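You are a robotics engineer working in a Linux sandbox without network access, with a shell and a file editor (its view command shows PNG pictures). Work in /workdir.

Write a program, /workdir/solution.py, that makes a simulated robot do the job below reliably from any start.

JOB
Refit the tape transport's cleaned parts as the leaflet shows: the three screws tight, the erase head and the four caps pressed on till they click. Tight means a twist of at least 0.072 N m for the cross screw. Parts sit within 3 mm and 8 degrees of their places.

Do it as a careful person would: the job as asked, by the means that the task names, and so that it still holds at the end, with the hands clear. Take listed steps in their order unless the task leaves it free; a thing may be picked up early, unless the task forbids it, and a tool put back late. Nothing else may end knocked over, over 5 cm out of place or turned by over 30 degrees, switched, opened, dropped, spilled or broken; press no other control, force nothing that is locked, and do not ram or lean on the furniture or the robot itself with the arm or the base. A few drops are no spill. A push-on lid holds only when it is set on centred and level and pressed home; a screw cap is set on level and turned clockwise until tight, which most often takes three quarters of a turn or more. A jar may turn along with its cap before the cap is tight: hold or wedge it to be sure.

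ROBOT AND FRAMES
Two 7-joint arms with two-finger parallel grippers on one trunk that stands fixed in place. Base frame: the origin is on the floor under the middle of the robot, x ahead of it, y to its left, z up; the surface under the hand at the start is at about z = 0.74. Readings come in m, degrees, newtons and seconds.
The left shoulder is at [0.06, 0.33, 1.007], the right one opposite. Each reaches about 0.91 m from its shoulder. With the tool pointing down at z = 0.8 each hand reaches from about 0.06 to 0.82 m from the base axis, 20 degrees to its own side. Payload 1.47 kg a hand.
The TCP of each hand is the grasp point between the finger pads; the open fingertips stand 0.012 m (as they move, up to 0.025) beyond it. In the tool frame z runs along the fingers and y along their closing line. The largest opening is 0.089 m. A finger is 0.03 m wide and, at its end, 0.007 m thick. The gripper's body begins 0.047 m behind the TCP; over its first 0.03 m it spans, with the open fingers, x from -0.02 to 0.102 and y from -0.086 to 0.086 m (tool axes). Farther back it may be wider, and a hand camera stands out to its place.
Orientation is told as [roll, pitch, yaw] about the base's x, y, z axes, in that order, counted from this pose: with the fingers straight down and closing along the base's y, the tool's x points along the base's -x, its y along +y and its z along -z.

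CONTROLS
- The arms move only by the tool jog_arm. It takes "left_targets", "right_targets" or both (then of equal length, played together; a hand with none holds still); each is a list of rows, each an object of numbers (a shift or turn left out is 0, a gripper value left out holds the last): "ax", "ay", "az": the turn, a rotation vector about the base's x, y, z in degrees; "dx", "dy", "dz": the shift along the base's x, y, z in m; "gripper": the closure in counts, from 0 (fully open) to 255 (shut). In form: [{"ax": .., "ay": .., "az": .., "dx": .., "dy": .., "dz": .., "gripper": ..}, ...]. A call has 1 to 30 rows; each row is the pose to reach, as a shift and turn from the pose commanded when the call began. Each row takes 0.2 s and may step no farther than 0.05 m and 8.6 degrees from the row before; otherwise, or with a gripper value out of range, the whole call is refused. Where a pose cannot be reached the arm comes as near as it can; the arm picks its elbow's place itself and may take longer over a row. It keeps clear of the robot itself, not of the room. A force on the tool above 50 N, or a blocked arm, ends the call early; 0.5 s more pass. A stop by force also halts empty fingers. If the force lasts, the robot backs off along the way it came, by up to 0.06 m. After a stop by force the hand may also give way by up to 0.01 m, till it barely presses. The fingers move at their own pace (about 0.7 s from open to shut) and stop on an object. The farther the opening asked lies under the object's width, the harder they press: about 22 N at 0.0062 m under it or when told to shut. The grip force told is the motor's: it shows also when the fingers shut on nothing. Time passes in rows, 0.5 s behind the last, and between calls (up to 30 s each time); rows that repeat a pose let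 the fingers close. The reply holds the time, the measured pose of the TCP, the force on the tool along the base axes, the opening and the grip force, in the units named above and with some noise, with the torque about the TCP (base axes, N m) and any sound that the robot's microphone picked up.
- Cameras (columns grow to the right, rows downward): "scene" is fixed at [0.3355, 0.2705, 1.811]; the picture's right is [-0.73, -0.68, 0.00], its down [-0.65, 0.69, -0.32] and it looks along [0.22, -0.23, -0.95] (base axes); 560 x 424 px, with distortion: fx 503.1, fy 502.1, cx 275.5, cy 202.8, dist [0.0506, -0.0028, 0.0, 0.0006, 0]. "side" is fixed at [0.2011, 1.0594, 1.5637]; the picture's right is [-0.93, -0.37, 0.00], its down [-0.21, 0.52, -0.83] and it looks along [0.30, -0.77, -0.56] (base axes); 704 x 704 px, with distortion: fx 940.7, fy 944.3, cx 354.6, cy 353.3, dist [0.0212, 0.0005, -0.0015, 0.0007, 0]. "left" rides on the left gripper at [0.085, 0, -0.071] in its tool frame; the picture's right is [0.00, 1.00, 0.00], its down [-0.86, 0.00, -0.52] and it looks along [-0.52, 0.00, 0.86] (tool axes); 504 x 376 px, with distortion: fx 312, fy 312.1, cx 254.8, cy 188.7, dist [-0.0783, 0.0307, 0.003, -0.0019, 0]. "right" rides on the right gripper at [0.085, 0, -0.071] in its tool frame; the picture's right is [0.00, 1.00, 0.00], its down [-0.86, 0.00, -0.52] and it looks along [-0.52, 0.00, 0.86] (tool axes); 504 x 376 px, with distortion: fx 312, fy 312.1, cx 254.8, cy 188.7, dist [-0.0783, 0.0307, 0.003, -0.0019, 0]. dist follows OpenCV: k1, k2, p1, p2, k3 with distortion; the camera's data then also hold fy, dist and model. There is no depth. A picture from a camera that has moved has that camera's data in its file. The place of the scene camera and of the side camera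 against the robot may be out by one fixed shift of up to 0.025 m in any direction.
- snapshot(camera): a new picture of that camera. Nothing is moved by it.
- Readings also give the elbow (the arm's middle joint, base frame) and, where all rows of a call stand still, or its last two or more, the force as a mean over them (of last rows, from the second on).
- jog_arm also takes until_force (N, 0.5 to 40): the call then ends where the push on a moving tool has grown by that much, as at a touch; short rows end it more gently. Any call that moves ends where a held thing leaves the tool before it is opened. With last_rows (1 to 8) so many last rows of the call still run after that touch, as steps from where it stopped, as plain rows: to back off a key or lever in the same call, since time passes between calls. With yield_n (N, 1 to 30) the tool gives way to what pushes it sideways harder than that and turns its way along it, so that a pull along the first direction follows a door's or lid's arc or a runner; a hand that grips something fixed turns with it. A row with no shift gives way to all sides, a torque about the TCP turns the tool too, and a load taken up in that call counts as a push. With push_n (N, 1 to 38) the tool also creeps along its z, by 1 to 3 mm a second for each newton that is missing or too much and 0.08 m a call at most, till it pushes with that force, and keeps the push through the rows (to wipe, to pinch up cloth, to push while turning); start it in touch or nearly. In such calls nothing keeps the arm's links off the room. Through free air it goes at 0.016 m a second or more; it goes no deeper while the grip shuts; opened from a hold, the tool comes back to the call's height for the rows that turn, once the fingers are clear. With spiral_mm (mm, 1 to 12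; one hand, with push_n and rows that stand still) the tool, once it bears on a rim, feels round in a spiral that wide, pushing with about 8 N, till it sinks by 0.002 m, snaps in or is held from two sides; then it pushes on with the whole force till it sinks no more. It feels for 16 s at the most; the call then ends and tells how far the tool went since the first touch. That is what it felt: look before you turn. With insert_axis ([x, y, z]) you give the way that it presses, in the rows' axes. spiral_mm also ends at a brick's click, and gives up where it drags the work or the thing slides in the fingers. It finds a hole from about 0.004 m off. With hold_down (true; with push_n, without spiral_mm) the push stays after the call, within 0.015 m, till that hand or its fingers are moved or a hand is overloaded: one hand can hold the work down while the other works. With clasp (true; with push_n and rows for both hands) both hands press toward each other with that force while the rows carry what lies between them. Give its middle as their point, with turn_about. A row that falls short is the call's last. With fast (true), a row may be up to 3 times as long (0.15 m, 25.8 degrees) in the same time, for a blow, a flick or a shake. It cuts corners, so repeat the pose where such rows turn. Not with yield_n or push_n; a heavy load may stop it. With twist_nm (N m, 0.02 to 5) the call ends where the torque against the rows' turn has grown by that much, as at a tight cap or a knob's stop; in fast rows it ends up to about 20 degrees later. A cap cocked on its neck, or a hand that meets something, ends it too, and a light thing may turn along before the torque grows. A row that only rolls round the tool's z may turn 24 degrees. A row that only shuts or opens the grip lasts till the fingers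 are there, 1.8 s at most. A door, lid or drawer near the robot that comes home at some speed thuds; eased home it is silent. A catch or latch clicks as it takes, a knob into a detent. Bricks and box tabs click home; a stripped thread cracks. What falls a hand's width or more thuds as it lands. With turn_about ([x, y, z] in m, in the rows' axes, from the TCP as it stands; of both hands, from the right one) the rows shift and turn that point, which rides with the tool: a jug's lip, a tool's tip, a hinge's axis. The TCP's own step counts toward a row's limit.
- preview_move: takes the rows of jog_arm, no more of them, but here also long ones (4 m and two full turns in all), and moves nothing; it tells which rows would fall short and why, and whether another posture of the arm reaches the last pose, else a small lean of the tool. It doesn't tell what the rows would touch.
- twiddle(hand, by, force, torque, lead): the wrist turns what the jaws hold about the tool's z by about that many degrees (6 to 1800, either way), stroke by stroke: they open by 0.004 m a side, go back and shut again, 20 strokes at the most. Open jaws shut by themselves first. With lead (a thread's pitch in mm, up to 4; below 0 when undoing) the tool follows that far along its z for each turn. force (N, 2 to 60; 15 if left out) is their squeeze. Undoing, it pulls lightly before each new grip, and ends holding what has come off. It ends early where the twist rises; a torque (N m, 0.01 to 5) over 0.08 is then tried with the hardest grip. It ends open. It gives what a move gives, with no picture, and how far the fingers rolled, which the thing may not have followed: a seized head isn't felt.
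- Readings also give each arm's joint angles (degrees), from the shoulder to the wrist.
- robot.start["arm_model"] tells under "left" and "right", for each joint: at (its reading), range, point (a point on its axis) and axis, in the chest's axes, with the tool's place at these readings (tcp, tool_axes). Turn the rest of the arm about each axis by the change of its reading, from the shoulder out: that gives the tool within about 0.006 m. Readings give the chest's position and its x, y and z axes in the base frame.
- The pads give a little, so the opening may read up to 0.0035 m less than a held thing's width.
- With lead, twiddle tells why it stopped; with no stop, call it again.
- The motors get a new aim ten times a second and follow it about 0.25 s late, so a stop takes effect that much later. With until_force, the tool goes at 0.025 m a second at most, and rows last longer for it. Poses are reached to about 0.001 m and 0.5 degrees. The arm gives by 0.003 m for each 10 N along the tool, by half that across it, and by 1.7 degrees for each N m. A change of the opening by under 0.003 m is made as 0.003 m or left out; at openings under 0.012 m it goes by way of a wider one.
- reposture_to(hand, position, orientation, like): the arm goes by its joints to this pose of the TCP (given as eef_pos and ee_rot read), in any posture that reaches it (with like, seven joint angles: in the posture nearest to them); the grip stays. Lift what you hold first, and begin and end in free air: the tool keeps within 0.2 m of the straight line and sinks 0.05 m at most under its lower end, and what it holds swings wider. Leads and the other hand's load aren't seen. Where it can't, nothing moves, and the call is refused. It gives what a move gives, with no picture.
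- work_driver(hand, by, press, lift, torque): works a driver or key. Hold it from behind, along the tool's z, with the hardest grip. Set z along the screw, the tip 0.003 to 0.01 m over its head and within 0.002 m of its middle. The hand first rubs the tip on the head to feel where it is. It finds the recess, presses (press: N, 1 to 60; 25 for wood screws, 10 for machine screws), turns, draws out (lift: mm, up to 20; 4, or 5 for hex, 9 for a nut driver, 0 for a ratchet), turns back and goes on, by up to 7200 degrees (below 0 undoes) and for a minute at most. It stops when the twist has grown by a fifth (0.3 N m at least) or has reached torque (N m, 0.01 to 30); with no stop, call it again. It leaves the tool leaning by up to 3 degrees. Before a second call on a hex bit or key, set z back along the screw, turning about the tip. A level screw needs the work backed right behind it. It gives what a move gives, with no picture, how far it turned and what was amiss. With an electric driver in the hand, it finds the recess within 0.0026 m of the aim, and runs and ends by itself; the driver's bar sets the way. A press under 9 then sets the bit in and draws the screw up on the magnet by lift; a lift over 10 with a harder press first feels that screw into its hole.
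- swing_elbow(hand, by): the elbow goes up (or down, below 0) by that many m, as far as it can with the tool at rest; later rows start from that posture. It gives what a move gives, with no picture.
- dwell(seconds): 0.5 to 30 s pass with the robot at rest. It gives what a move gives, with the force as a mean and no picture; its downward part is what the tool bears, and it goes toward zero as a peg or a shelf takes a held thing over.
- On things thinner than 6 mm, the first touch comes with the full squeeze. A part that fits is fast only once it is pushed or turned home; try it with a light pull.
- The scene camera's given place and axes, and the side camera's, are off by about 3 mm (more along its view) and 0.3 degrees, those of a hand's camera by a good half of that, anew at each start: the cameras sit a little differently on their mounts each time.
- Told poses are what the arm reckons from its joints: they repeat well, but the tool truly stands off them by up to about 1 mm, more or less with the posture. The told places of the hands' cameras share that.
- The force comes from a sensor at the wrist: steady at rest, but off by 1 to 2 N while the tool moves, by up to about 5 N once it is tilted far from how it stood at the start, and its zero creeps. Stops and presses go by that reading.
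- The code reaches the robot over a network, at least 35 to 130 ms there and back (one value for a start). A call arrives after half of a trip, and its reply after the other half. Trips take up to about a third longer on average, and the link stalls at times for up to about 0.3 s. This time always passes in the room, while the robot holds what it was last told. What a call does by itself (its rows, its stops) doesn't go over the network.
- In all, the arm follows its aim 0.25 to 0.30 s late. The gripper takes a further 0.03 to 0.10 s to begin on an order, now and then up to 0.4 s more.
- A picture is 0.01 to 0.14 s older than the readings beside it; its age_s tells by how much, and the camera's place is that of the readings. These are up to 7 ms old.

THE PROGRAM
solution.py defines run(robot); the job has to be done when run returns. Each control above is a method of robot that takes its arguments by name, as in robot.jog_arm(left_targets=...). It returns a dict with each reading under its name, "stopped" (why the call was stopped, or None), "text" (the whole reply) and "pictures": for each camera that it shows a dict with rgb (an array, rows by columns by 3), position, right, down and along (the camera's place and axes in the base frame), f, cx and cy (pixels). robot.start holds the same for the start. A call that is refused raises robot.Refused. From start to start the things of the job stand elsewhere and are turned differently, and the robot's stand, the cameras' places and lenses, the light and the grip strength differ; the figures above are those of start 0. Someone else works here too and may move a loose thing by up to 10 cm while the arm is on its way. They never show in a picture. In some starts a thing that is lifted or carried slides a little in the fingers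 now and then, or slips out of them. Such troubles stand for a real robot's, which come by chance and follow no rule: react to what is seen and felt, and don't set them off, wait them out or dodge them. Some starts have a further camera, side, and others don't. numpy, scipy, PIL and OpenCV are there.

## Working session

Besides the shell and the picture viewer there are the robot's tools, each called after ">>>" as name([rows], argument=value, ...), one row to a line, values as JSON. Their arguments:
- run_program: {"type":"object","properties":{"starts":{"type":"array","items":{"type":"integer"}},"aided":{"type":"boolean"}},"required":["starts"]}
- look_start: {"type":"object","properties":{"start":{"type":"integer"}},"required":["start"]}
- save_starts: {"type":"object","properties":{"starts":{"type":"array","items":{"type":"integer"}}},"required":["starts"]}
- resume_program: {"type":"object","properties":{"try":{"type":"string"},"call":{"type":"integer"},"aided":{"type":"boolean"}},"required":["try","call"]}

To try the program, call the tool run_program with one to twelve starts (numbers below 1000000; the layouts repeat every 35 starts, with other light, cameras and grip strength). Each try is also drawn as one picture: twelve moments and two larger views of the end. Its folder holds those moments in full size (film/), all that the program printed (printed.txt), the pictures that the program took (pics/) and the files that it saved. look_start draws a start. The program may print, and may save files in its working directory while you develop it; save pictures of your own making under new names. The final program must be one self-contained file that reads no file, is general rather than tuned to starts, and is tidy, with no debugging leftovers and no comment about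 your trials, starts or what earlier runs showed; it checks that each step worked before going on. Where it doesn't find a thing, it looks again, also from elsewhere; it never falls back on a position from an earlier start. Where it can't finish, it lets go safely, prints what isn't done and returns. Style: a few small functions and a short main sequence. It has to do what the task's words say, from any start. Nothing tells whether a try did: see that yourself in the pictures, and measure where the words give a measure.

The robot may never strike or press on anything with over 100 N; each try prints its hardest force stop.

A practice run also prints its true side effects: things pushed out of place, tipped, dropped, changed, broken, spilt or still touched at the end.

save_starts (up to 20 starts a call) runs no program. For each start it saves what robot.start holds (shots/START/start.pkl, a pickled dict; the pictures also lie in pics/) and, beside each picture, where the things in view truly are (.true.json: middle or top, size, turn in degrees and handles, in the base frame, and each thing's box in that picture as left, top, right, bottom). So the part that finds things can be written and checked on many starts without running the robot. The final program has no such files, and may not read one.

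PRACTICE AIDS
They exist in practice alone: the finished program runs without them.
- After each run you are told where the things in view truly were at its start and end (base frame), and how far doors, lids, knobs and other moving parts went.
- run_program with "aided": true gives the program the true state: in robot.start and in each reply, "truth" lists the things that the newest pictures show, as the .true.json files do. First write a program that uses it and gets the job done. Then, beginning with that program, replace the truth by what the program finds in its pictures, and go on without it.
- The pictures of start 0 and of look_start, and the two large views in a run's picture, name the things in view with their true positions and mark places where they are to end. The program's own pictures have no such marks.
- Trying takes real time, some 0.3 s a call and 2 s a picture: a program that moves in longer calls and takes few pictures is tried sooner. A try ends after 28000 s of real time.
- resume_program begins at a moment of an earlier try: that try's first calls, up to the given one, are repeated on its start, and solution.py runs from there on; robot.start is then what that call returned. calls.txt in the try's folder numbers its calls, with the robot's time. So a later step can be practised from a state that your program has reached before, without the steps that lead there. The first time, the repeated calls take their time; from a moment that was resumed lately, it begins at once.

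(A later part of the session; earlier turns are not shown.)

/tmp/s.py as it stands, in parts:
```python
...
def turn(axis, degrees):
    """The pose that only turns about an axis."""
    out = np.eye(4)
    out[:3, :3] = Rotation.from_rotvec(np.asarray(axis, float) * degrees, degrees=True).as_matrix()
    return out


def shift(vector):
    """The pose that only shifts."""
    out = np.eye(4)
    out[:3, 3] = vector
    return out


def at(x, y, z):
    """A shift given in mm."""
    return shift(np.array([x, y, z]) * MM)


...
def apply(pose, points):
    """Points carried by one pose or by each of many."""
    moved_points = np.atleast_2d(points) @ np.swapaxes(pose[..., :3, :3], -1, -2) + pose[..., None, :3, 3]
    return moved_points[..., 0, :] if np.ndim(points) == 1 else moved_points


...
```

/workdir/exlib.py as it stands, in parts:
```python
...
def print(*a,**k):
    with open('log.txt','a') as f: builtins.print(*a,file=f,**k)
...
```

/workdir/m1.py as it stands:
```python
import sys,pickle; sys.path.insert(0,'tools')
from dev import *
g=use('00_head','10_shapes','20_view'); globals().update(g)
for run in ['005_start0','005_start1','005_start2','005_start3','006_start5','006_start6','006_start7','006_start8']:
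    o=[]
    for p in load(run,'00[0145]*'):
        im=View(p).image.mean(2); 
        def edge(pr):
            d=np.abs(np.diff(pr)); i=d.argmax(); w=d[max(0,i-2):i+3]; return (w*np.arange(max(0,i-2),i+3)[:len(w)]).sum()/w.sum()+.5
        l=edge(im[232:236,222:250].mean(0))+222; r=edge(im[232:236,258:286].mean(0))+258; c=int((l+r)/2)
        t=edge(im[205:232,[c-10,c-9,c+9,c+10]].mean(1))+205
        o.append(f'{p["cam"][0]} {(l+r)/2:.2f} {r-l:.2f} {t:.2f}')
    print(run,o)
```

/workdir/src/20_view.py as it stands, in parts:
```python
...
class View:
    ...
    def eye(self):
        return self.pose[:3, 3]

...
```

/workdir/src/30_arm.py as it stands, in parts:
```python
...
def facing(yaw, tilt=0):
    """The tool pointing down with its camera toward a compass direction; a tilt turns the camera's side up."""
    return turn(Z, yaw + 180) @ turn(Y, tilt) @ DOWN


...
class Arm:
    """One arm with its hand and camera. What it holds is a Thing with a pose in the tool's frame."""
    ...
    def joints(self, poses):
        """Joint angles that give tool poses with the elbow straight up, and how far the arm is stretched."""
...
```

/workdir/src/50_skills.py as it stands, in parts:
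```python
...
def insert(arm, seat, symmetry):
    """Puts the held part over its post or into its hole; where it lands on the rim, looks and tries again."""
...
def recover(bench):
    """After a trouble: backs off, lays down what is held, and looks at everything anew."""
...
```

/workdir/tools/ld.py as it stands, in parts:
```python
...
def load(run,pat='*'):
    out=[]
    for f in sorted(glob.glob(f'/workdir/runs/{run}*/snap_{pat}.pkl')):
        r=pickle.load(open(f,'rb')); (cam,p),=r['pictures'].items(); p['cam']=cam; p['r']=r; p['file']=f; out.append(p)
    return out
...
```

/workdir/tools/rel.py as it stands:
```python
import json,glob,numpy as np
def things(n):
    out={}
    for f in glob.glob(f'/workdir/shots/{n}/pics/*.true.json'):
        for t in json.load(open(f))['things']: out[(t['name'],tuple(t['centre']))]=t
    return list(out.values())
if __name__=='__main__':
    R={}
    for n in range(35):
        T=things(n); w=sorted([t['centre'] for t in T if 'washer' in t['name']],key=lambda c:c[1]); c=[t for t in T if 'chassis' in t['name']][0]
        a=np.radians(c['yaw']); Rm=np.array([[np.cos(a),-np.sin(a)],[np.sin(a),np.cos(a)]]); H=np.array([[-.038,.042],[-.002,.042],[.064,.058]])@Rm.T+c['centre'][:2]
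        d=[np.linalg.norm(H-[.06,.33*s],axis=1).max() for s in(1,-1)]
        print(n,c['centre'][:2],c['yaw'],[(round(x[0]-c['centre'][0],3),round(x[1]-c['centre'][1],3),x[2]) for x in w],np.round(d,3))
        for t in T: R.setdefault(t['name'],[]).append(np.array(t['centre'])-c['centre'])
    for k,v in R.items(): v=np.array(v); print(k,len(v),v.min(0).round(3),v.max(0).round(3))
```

View /workdir/v/a.png

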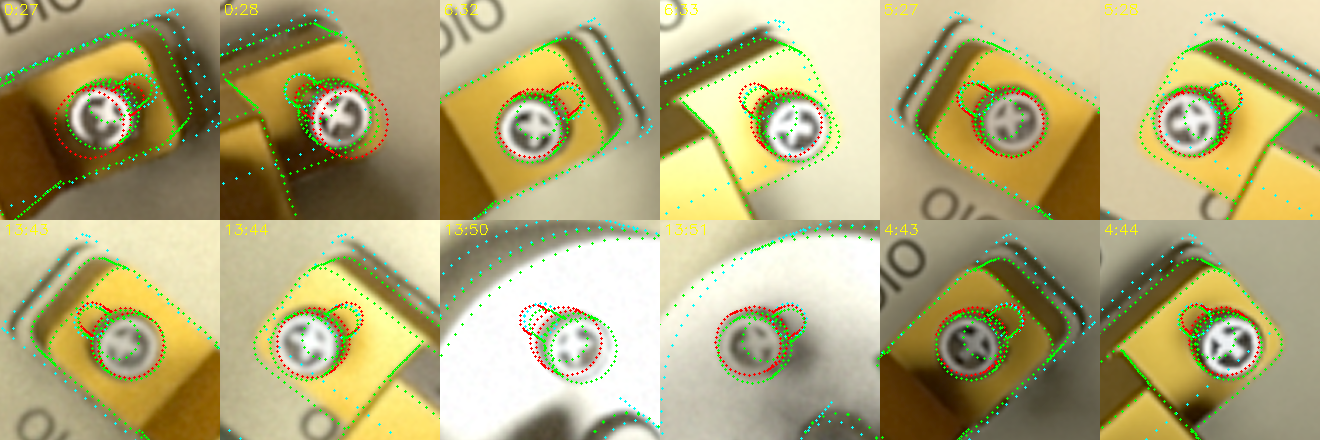

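```bash
cd /workdir
cat > /tmp/t.py <<'E'
import sys,time,re; sys.path.insert(0,'tools')
from snaps import *
from rel import things
def fk(st,side,q):
    m=st['arm_model'][side]; T=np.eye(4); P=[]
    for i in range(7):
        p=np.array(m['point'][i]); P.append(apply(T,p)); T=T@shift(p)@turn(m['axis'][i],q[i]-m['at'][i])@shift(-p)
    P.append(apply(T,np.array(m['tcp']))); return np.array(P)@np.array(st['chest axes'])+st['chest position']
for n in range(35):
    st=pickle.load(open(f'shots/{n}/start.pkl','rb')); R=type('R',(),dict(start=st)); out=f'{n:2d}'
    for side in('left','right'):
        a=Arm(R,side); q0=np.array(st[side+'_joint angles']); q1=a.joints(at(550,330*a.sign,1030)@facing(0))[0]
        P=np.array([fk(st,side,q0+(q1-q0)*t) for t in np.linspace(0,1,21)])
        y=P[:,2:,1]*a.sign
        out+=f' | {np.round(q0[:3]).astype(int).tolist()!s:16} tcp {(P[0,-1]*1e3).round().astype(int).tolist()!s:18} out {y[0].max():.2f}>{y.max():.2f} tcpy {y[:,-1].min():.2f}..{y[:,-1].max():.2f} z {P[:,-1,2].min():.2f}'
    if n<12 or n in(15,20,22,28): print(out)
E
python /tmp/t.py; sed -n '/^ *[0-9.]* 43[89] /,+1p' runs/026_start7/moves.txt | cut -c1-90 | head -3; grep -l swing_elbow ex*.py m1.py
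```

```text
 0 | [28, -4, 3]      tcp [453, 96, 1017]    out 0.34>0.34 tcpy 0.10..0.33 z 1.02 | [114, -38, -87]  tcp [562, -284, 1011]  out 0.49>0.49 tcpy 0.28..0.33 z 1.01
 1 | [40, -10, -13]   tcp [442, 140, 1031]   out 0.36>0.36 tcpy 0.14..0.33 z 1.03 | [-31, -16, -19]  tcp [298, -652, 1056]  out 0.65>0.65 tcpy 0.33..0.65 z 1.03
 2 | [28, -4, 3]      tcp [454, 92, 1021]    out 0.34>0.34 tcpy 0.09..0.33 z 1.02 | [-74, -32, 52]   tcp [441, -393, 1014]  out 0.39>0.39 tcpy 0.33..0.39 z 1.01
 3 | [61, -23, -22]   tcp [370, 129, 1075]   out 0.43>0.43 tcpy 0.13..0.33 z 1.03 | [85, -24, -51]   tcp [434, -163, 1048]  out 0.45>0.45 tcpy 0.16..0.33 z 1.03
 4 | [52, -9, -22]    tcp [447, 123, 1042]   out 0.37>0.37 tcpy 0.12..0.33 z 1.03 | [78, -35, -43]   tcp [405, -224, 1095]  out 0.50>0.50 tcpy 0.22..0.33 z 1.03
 5 | [39, -17, -15]   tcp [426, 180, 1043]   out 0.38>0.38 tcpy 0.18..0.33 z 1.03 | [83, -18, -50]   tcp [440, -143, 1056]  out 0.42>0.42 tcpy 0.14..0.33 z 1.03
 6 | [60, -19, -21]   tcp [376, 110, 1088]   out 0.41>0.41 tcpy 0.11..0.33 z 1.03 | [82, -28, -47]   tcp [422, -190, 1086]  out 0.47>0.47 tcpy 0.19..0.33 z 1.03
 7 | [29, 1, 5]       tcp [459, 60, 1015]    out 0.33>0.33 tcpy 0.06..0.33 z 1.01 | [-70, -30, 43]   tcp [426, -424, 1069]  out 0.42>0.42 tcpy 0.33..0.42 z 1.03
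 8 | [39, -19, -15]   tcp [420, 192, 1044]   out 0.39>0.39 tcpy 0.19..0.33 z 1.03 | [-48, -36, 3]    tcp [271, -534, 1096]  out 0.53>0.53 tcpy 0.33..0.53 z 1.03
 9 | [33, -10, 7]     tcp [387, 54, 1048]    out 0.36>0.36 tcpy 0.05..0.33 z 1.03 | [75, -42, -42]   tcp [389, -251, 1084]  out 0.52>0.52 tcpy 0.25..0.33 z 1.03
10 | [29, -3, 3]      tcp [454, 84, 1030]    out 0.34>0.34 tcpy 0.08..0.33 z 1.03 | [61, -35, -44]   tcp [423, -320, 1060]  out 0.48>0.48 tcpy 0.32..0.33 z 1.03
11 | [50, -15, -11]   tcp [381, 90, 1080]    out 0.39>0.39 tcpy 0.09..0.33 z 1.03 | [-64, -38, 46]   tcp [421, -328, 1077]  out 0.33>0.35 tcpy 0.33..0.34 z 1.03
15 | [61, -25, -37]   tcp [430, 247, 1102]   out 0.44>0.44 tcpy 0.25..0.33 z 1.03 | [81, -29, -50]   tcp [423, -188, 1016]  out 0.47>0.47 tcpy 0.19..0.33 z 1.02
20 | [40, -14, -14]   tcp [433, 164, 1027]   out 0.38>0.38 tcpy 0.16..0.33 z 1.03 | [78, -37, -43]   tcp [400, -232, 1095]  out 0.50>0.50 tcpy 0.23..0.33 z 1.03
22 | [82, -47, -44]   tcp [387, 255, 1082]   out 0.54>0.54 tcpy 0.25..0.33 z 1.03 | [30, -5, 0]      tcp [450, -107, 1011]  out 0.34>0.34 tcpy 0.11..0.33 z 1.01
28 | [38, -22, -16]   tcp [412, 211, 1026]   out 0.40>0.40 tcpy 0.21..0.33 z 1.03 | [82, -29, -47]   tcp [422, -190, 1082]  out 0.47>0.47 tcpy 0.19..0.33 z 1.03
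822.1 438 r jog_arm 21 [728.2, -63.0, 843.4, -179.9, -15.6, 0.3] [27.6, 47.3, -6.6, 73.2, 
823.4 439 r jog_arm 3 [726.0, -64.3, 847.4, 179.9, -15.0, 0.3] [27.6, 46.7, -6.5, 73.2, -1
```

```bash
cd /workdir; ls; wc -l src/*
```

```text
dev
ex1.py
ex10.py
ex11.py
ex12.py
ex2.py
ex3.py
ex4.py
ex5.py
ex6.py
ex7.py
ex8.py
ex9.py
exarm.py
exdrv.py
exlib.py
exscrew.py
exturn.py
exwork.py
fit
m1.py
mk.sh
mock
pics
runs
shots
solution.py
src
start0
tools
v
   77 src/00_head.py
  114 src/10_shapes.py
   72 src/15_models.py
  113 src/20_view.py
   46 src/22_colour.py
  113 src/25_kinds.py
  240 src/27_bench.py
  212 src/30_arm.py
  103 src/40_plan.py
  275 src/50_skills.py
  237 src/60_driver.py
   27 src/70_main.py
 1629 total
```

```bash
cd /workdir; cat src/00_head.py src/10_shapes.py src/15_models.py
```

```text
"""Refits the cleaned parts of a tape transport in the order of its leaflet."""
import collections
import copy
import functools
import itertools

import cv2
import numpy as np
from scipy.spatial.transform import Rotation

MM = 0.001
X, Y, Z = np.eye(3)


class Trouble(Exception):
    """A step did not work out; the message says what was seen or felt."""


# ---------------------------------------------------------------- poses

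def turn(axis, degrees):
    """The pose that only turns about an axis."""
    out = np.eye(4)
    out[:3, :3] = Rotation.from_rotvec(np.asarray(axis, float) * degrees, degrees=True).as_matrix()
    return out


def shift(vector):
    """The pose that only shifts."""
    out = np.eye(4)
    out[:3, 3] = vector
    return out


def at(x, y, z):
    """A shift given in mm."""
    return shift(np.array([x, y, z]) * MM)


def raised(pose, millimetres):
    return at(0, 0, millimetres) @ pose


def apply(pose, points):
    """Points carried by one pose or by each of many."""
    moved_points = np.atleast_2d(points) @ np.swapaxes(pose[..., :3, :3], -1, -2) + pose[..., None, :3, 3]
    return moved_points[..., 0, :] if np.ndim(points) == 1 else moved_points


def inverse(pose):
    return np.linalg.inv(pose)


def unit(vectors):
    return vectors / np.sqrt(dot(vectors, vectors) + 1e-24)[..., None]


def difference(start, goal):
    """Shift and rotation vector (radians), both in base axes, that lead from one pose to another."""
    spin = Rotation.from_matrix(goal[:3, :3] @ start[:3, :3].T).as_rotvec()
    return np.r_[goal[:3, 3] - start[:3, 3], spin]


def moved(pose, step):
    """The pose after a step as difference() gives it."""
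    out = shift(pose[:3, 3] + step[:3])
    out[:3, :3] = Rotation.from_rotvec(step[3:]).as_matrix() @ pose[:3, :3]
    return out


def dot(a, b):
    return np.einsum("...i,...i", a, b)


def angle(a, b):
    """Degrees between two directions."""
    return np.degrees(np.arccos(np.clip(dot(unit(a), unit(b)), -1, 1)))

# ---------------------------------------------------------------- shapes (sizes in mm)

WHITE, BLACK, STEEL, SILVER, BRASS, RED, BLUE, GREEN, ORANGE, PLATE, NAVY = range(1, 12)


def prism(outline, z0, z1, side=0, top=None, taper=1.0):
    """A convex solid over an anticlockwise outline: its faces as (corners, colour)."""
    outline = np.array(outline, float)
    middle = outline.mean(0)
    low = np.c_[outline, np.full(len(outline), z0)] * MM
    high = np.c_[middle + taper * (outline - middle), np.full(len(outline), z1)] * MM
    walls = [(np.array([low[i - 1], low[i], high[i], high[i - 1]]), side) for i in range(len(low))]
    return [(low[::-1], top or side), (high, top or side)] + walls


def rod(x, y, radius, z0, z1, side=0, top=None, taper=1.0):
    around = np.linspace(0, 2 * np.pi, 36 if radius > 12 else 20, endpoint=False)
    radius = radius * (1 + around[1] ** 2 / 12)
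    return prism(np.c_[x + radius * np.cos(around), y + radius * np.sin(around)], z0, z1, side, top, taper)


def block(x, y, width, depth, z0, z1, side=0, top=None, rounding=0):
    signs = np.array([[1, 1], [-1, 1], [-1, -1], [1, -1]])
    bends = np.radians(np.arange(4)[:, None] * 90 + (np.linspace(0, 90, 4) if rounding else [0]))
    corners = (signs * [width / 2 - rounding, depth / 2 - rounding])[:, None]
    outline = corners + rounding * np.stack([np.cos(bends), np.sin(bends)], -1)
    return prism(outline.reshape(-1, 2) + [x, y], z0, z1, side, top)


def lathe(colour, *profile):
    """Solids for a turned body through (z, radius) stations."""
    return [rod(0, 0, r0, z0, z1, colour, taper=r1 / r0) for (z0, r0), (z1, r1) in zip(profile, profile[1:])]


def placed(pose, solids):
    return [[(apply(pose, corners), colour) for corners, colour in solid] for solid in solids]


def face_points(corners, gap):
    """Points spread over a convex face, about a gap apart."""
    middle = corners.mean(0)
    along = unit(corners[1] - corners[0])
    axes = np.array([along, np.cross(unit(np.cross(along, corners[2] - corners[1])), along)])
    flat = (corners - middle) @ axes.T
    low, size = flat.min(0), np.ptp(flat, axis=0)
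    counts = np.maximum(1, np.round(size / gap)).astype(int)
    grid = low + (np.indices(counts).reshape(2, -1).T + 0.5) * size / counts
    sides, arms = np.roll(flat, -1, 0) - flat, grid[:, None] - flat
    inside = (sides[:, 0] * arms[..., 1] - sides[:, 1] * arms[..., 0] >= 0).all(1)
    return middle + grid[inside] @ axes, np.prod(size / counts)


class Shape:
    """A thing made of convex solids, with points on its edges and on its skin."""

    def __init__(self, solids, gap=1.5, smooth=False):
        self.solids = solids
        self.starts = np.cumsum([0] + [len(solid) for solid in solids[:-1]])
        faces = [face for solid in solids for face in solid]
        self.normals = unit(np.array([np.cross(c[1] - c[0], c[2] - c[1]) for c, _ in faces]))
        self.offsets = np.array([normal @ c[0] for normal, (c, _) in zip(self.normals, faces)])
        self.corners = np.vstack([c for c, _ in faces])
        self.middle = (self.corners.min(0) + self.corners.max(0)) / 2
        self.radius = np.linalg.norm(self.corners - self.middle, axis=1).max()
        self.gap = gap * MM
        self.find_edges(self.gap, smooth)
        self.spread_skin(faces, np.clip(self.radius / 9, MM, 0.004 if smooth else 1))
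        self.feet = np.vstack([self.edge_points, self.skin_points])
        self.feet = self.feet[::1 + len(self.feet) // 300]

    def spread_skin(self, faces, gap):
        rows = []
        for normal, (corners, colour) in zip(self.normals, faces):
            points, area = face_points(corners, gap) if colour else ([], 0)
            rows += [[*point, *normal, area / MM ** 2, colour] for point in points]
        rows = np.reshape(rows, (-1, 8))
        rows = rows[self.distance(rows[:, :3] + 2e-5 * rows[:, 3:6]) > 0]
        self.skin_points, self.skin_normals = rows[:, :3], rows[:, 3:6]
        self.skin_sizes, self.skin_colours = rows[:, 6], rows[:, 7].astype(int)

    def find_edges(self, gap, smooth):
        rows = []
        for start, solid in zip(self.starts, self.solids):
            count = len(solid) - 2
            for i, (wall, _) in enumerate(solid[2:]):
                for a, b, other in ((0, 1, 0), (2, 3, 1), (1, 2, 2 + (i + 1) % count))[2 * smooth:]:
                    steps = int(round(np.linalg.norm(wall[b] - wall[a]) / gap)) or int(other < 2)
                    rows += [[*(wall[a] + (wall[b] - wall[a]) * (k + 0.5) / steps), *unit(wall[b] - wall[a]),
                              start + 2 + i, start + other] for k in range(steps)]
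        rows = np.array(rows)
        self.edge_points, self.edge_ways, self.edge_faces = rows[:, :3], rows[:, 3:6], rows[:, 6:].astype(int)
        self.edge_sharp = np.prod(self.normals[self.edge_faces], axis=1).sum(1) < 0.85

    def distance(self, points):
        """How far points lie outside (at the least), or inside if below 0."""
        heights = points @ self.normals.T - self.offsets
        return np.maximum.reduceat(heights, self.starts, axis=1).min(1)

    def hides(self, eye, points):
        """Which points lie behind the shape, seen from the eye."""
        rays, room = np.float32(points - eye).T, np.float32(self.offsets - self.normals @ eye)
        hidden = np.zeros(len(points), bool)
        for first, last in zip(self.starts, [*self.starts[1:], len(room)]):
            share = np.float32(self.normals[first:last] / (room[first:last, None] + 1e-12)) @ rays
            front = room[first:last] < 0
            hidden |= share[front].min(0, initial=1e6) * 0.998 > share[~front].max(0, initial=1)
        return hidden

    def edges_seen(self, eye):
        """Indices of the edge points that show from the eye: creases and outlines."""
        front = (self.normals @ eye > self.offsets)[self.edge_faces]
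        shown = np.flatnonzero(np.where(self.edge_sharp, front.any(1), front[:, 0] != front[:, 1]))
        return shown[~self.hides(eye, self.edge_points[shown])]


def hole(x, y, radius, z):
    """The mouth of a hole in a level face."""
    return rod(x, y, radius, z - 0.05, z + 0.05)


def post(x, y, height, collar):
    return [rod(x, y, collar, -0.1, 0.55, BRASS), rod(x, y, 2.95, 0, height), rod(x, y, 2.95, height, height + 1.5, taper=0.5)]


def reel(colour):
    return Shape([rod(0, 0, 27, 0, 8.4, colour), rod(0, 0, 9.55, 1, 22, colour), hole(0, 0, 3.25, 22)])


def fingertip(opening):
    """How far the fingers' ends stand beyond the tool point."""
    return np.sqrt(0.055 ** 2 - (opening / 2 - 0.009) ** 2) - 0.030


@functools.lru_cache(None)
def fingers(opening):
    finger = [block(0, 19.8, 29.3, 38, 0, 1.94, rounding=3.6), block(0, 20, 31.8, 40, 1.94, 6.9, rounding=3.9),
              block(0, 23.6, 15.6, 24, 5.9, 13.9)]
    root = shift([0, opening / 2, fingertip(opening)]) @ turn(X, -90)
    return Shape(placed(root, finger) + placed(turn(Z, 180) @ root, finger))


@functools.lru_cache(None)
def palm(opening):
    """The room that the finger links and the gripper's body take."""
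    half, knuckle = opening / MM / 2, fingertip(opening) / MM - 36
    return Shape([block(0, 0, 38, 2 * half + 54, knuckle - 12, knuckle, top=BLACK),
                  block(0, 0, 42, 2 * half + 90, -47, knuckle - 12, BLACK),
                  block(0, 0, 42, half + 130, -77, -47, BLACK), block(0, 0, 76, half + 130, -150, -77, BLACK)], 12)


CAMERA = shift([0.085, 0, -0.071]) @ turn(Y, -31.1) @ turn(Z, 90)
WRIST = Shape([block(62, 0, 84, 56, -105, -47, top=BLACK), rod(0, 0, 52, -300, -150)], 16)
POSTS = {"supply": (-58, -47, 32.7, 8.23), "idler": (0, -47, 20.8, 8.23), "take-up": (58, -47, 32.7, 8.23),
         "left guide": (-72, 12, 25.2, 6.23), "middle guide": (28, 6, 25.2, 6.23), "right guide": (100, 62, 25.2, 6.23),
         "pinch": (99, 12, 28.6, 8.23)}
CHASSIS = Shape([block(0, 0, 238.8, 168.9, -3, 0, top=PLATE), block(0, 0, 60, 40, -31.6, -2),
                 *(solid for place in POSTS.values() for solid in post(*place)),
                 rod(84.6, 16, 2.9, 0, 25), rod(-20, 42, 28.9, 0, 16, top=SILVER), rod(-20, 42, 4.9, 15, 32.3),
                 hole(-38, 42, 2.44, 16), hole(-2, 42, 2.44, 16), block(48, 58, 48, 18, 0, 6), rod(31, 58, 2.5, 5, 13),
                 hole(64, 58, 2.42, 6), block(-95, 56, 24, 18, 0, 10, BLACK), block(-95, 56, 14.5, 8.5, 9.95, 10.05),
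                 *(hole(i * 110.1, j * 76.6, 2.8, 0) for i in (-1, 1) for j in (-1, 1))], 2)
DRUM = Shape([rod(0, 0, 29, 0, 12, top=SILVER), hole(0, 0, 5.4, 12), hole(-18, 0, 2.9, 12), hole(18, 0, 2.9, 12),
              block(0, 17, 16.3, 12.3, 11, 12.3, top=GREEN), block(0, -17, 16.3, 12.3, 11, 12.3, top=GREEN)])
AUDIO = Shape([block(0, 0, 46, 16, 0, 12, BRASS, rounding=3), block(-3, 0, 17, 15, 1, 32, BRASS),
               hole(-17, 0, 2.75, 12), hole(16, 0, 2.75, 12)], 1)
ERASE = Shape([block(0, 0, 14, 8, 1, 11, STEEL), block(0, 0, 17.6, 13.6, 10, 32, ORANGE, rounding=1.5)], 1)
GUIDE = Shape([rod(0, 0, 8, 0, 2.1, WHITE), rod(0, 0, 6.8, 1, 21, WHITE), rod(0, 0, 8, 19.9, 22, WHITE),
               hole(0, 0, 3.26, 22), hole(0, 0, 3.26, 0)], 1)
WASHER = Shape([rod(0, 0, 11, 0, 2, RED), hole(0, 0, 3.55, 2)], 1)
IDLER = Shape([rod(0, 0, 16, 1, 11, BLACK), rod(0, 0, 12, 0, 12, BRASS), hole(0, 0, 3.22, 12)])
PINCH = Shape([rod(0, 0, 10.45, 1, 19, BLACK), rod(0, 0, 5.3, 0, 20, BRASS), hole(0, 0, 3.2, 20), hole(0, 0, 3.2, 0)], 1)
CAP = Shape([rod(0, 0, 6.85, 0, 11, BLUE), rod(0, 0, 3, -0.05, 0.05, NAVY)], 1)
SCREW = Shape([rod(0, 0, 2.1, 0, 17, STEEL), rod(0, 0, 4.2, 16, 19.3, STEEL)], 0.7)
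BLADE = Shape([rod(0, 0, 3, 4, 99.5, STEEL)], 2)
HANDLE = Shape(lathe(RED, (100, 6), (101.5, 9.8), (105, 13), (111, 13.3), (122, 12))
               + lathe(BLACK, (122, 12), (135, 14.1), (148, 16), (182, 16.3))
               + lathe(RED, (182, 16.3), (194, 16.4), (199, 14.2), (202.5, 8.5), (204, 2)), smooth=True)
DRIVER = Shape(lathe(STEEL, (0, 0.6), (4.5, 3), (100, 3)) + HANDLE.solids, smooth=True)
MAT = Shape([block(0, 0, 279.4, 859.6, -8, 0)], 8)
HOLDERS = Shape([block(84.5, -370, 16, 100, 0, 9), block(84.5, -270, 18, 24, 0, 10),
                 *(block(x, -280, 4, 200, 0, 3.8) for x in (-114.5, -66.5)),
                 *(block(-11, y, 30, 9, 0, 7) for y in (190, 250)), *(rod(-99, y, 2.5, 0, 7) for y in (180, 240, 300))], 2)

SURROUNDINGS = Shape(placed(turn(X, 90), [prism([(156, -8), (330, -8), (330, 298)], -465, -24)])
                     + [block(0, -700, 1200, 200, -8, 1200), block(520, 0, 200, 2000, -8, 1200), block(0, 730, 1200, 200, -8, 200)], 99)
```

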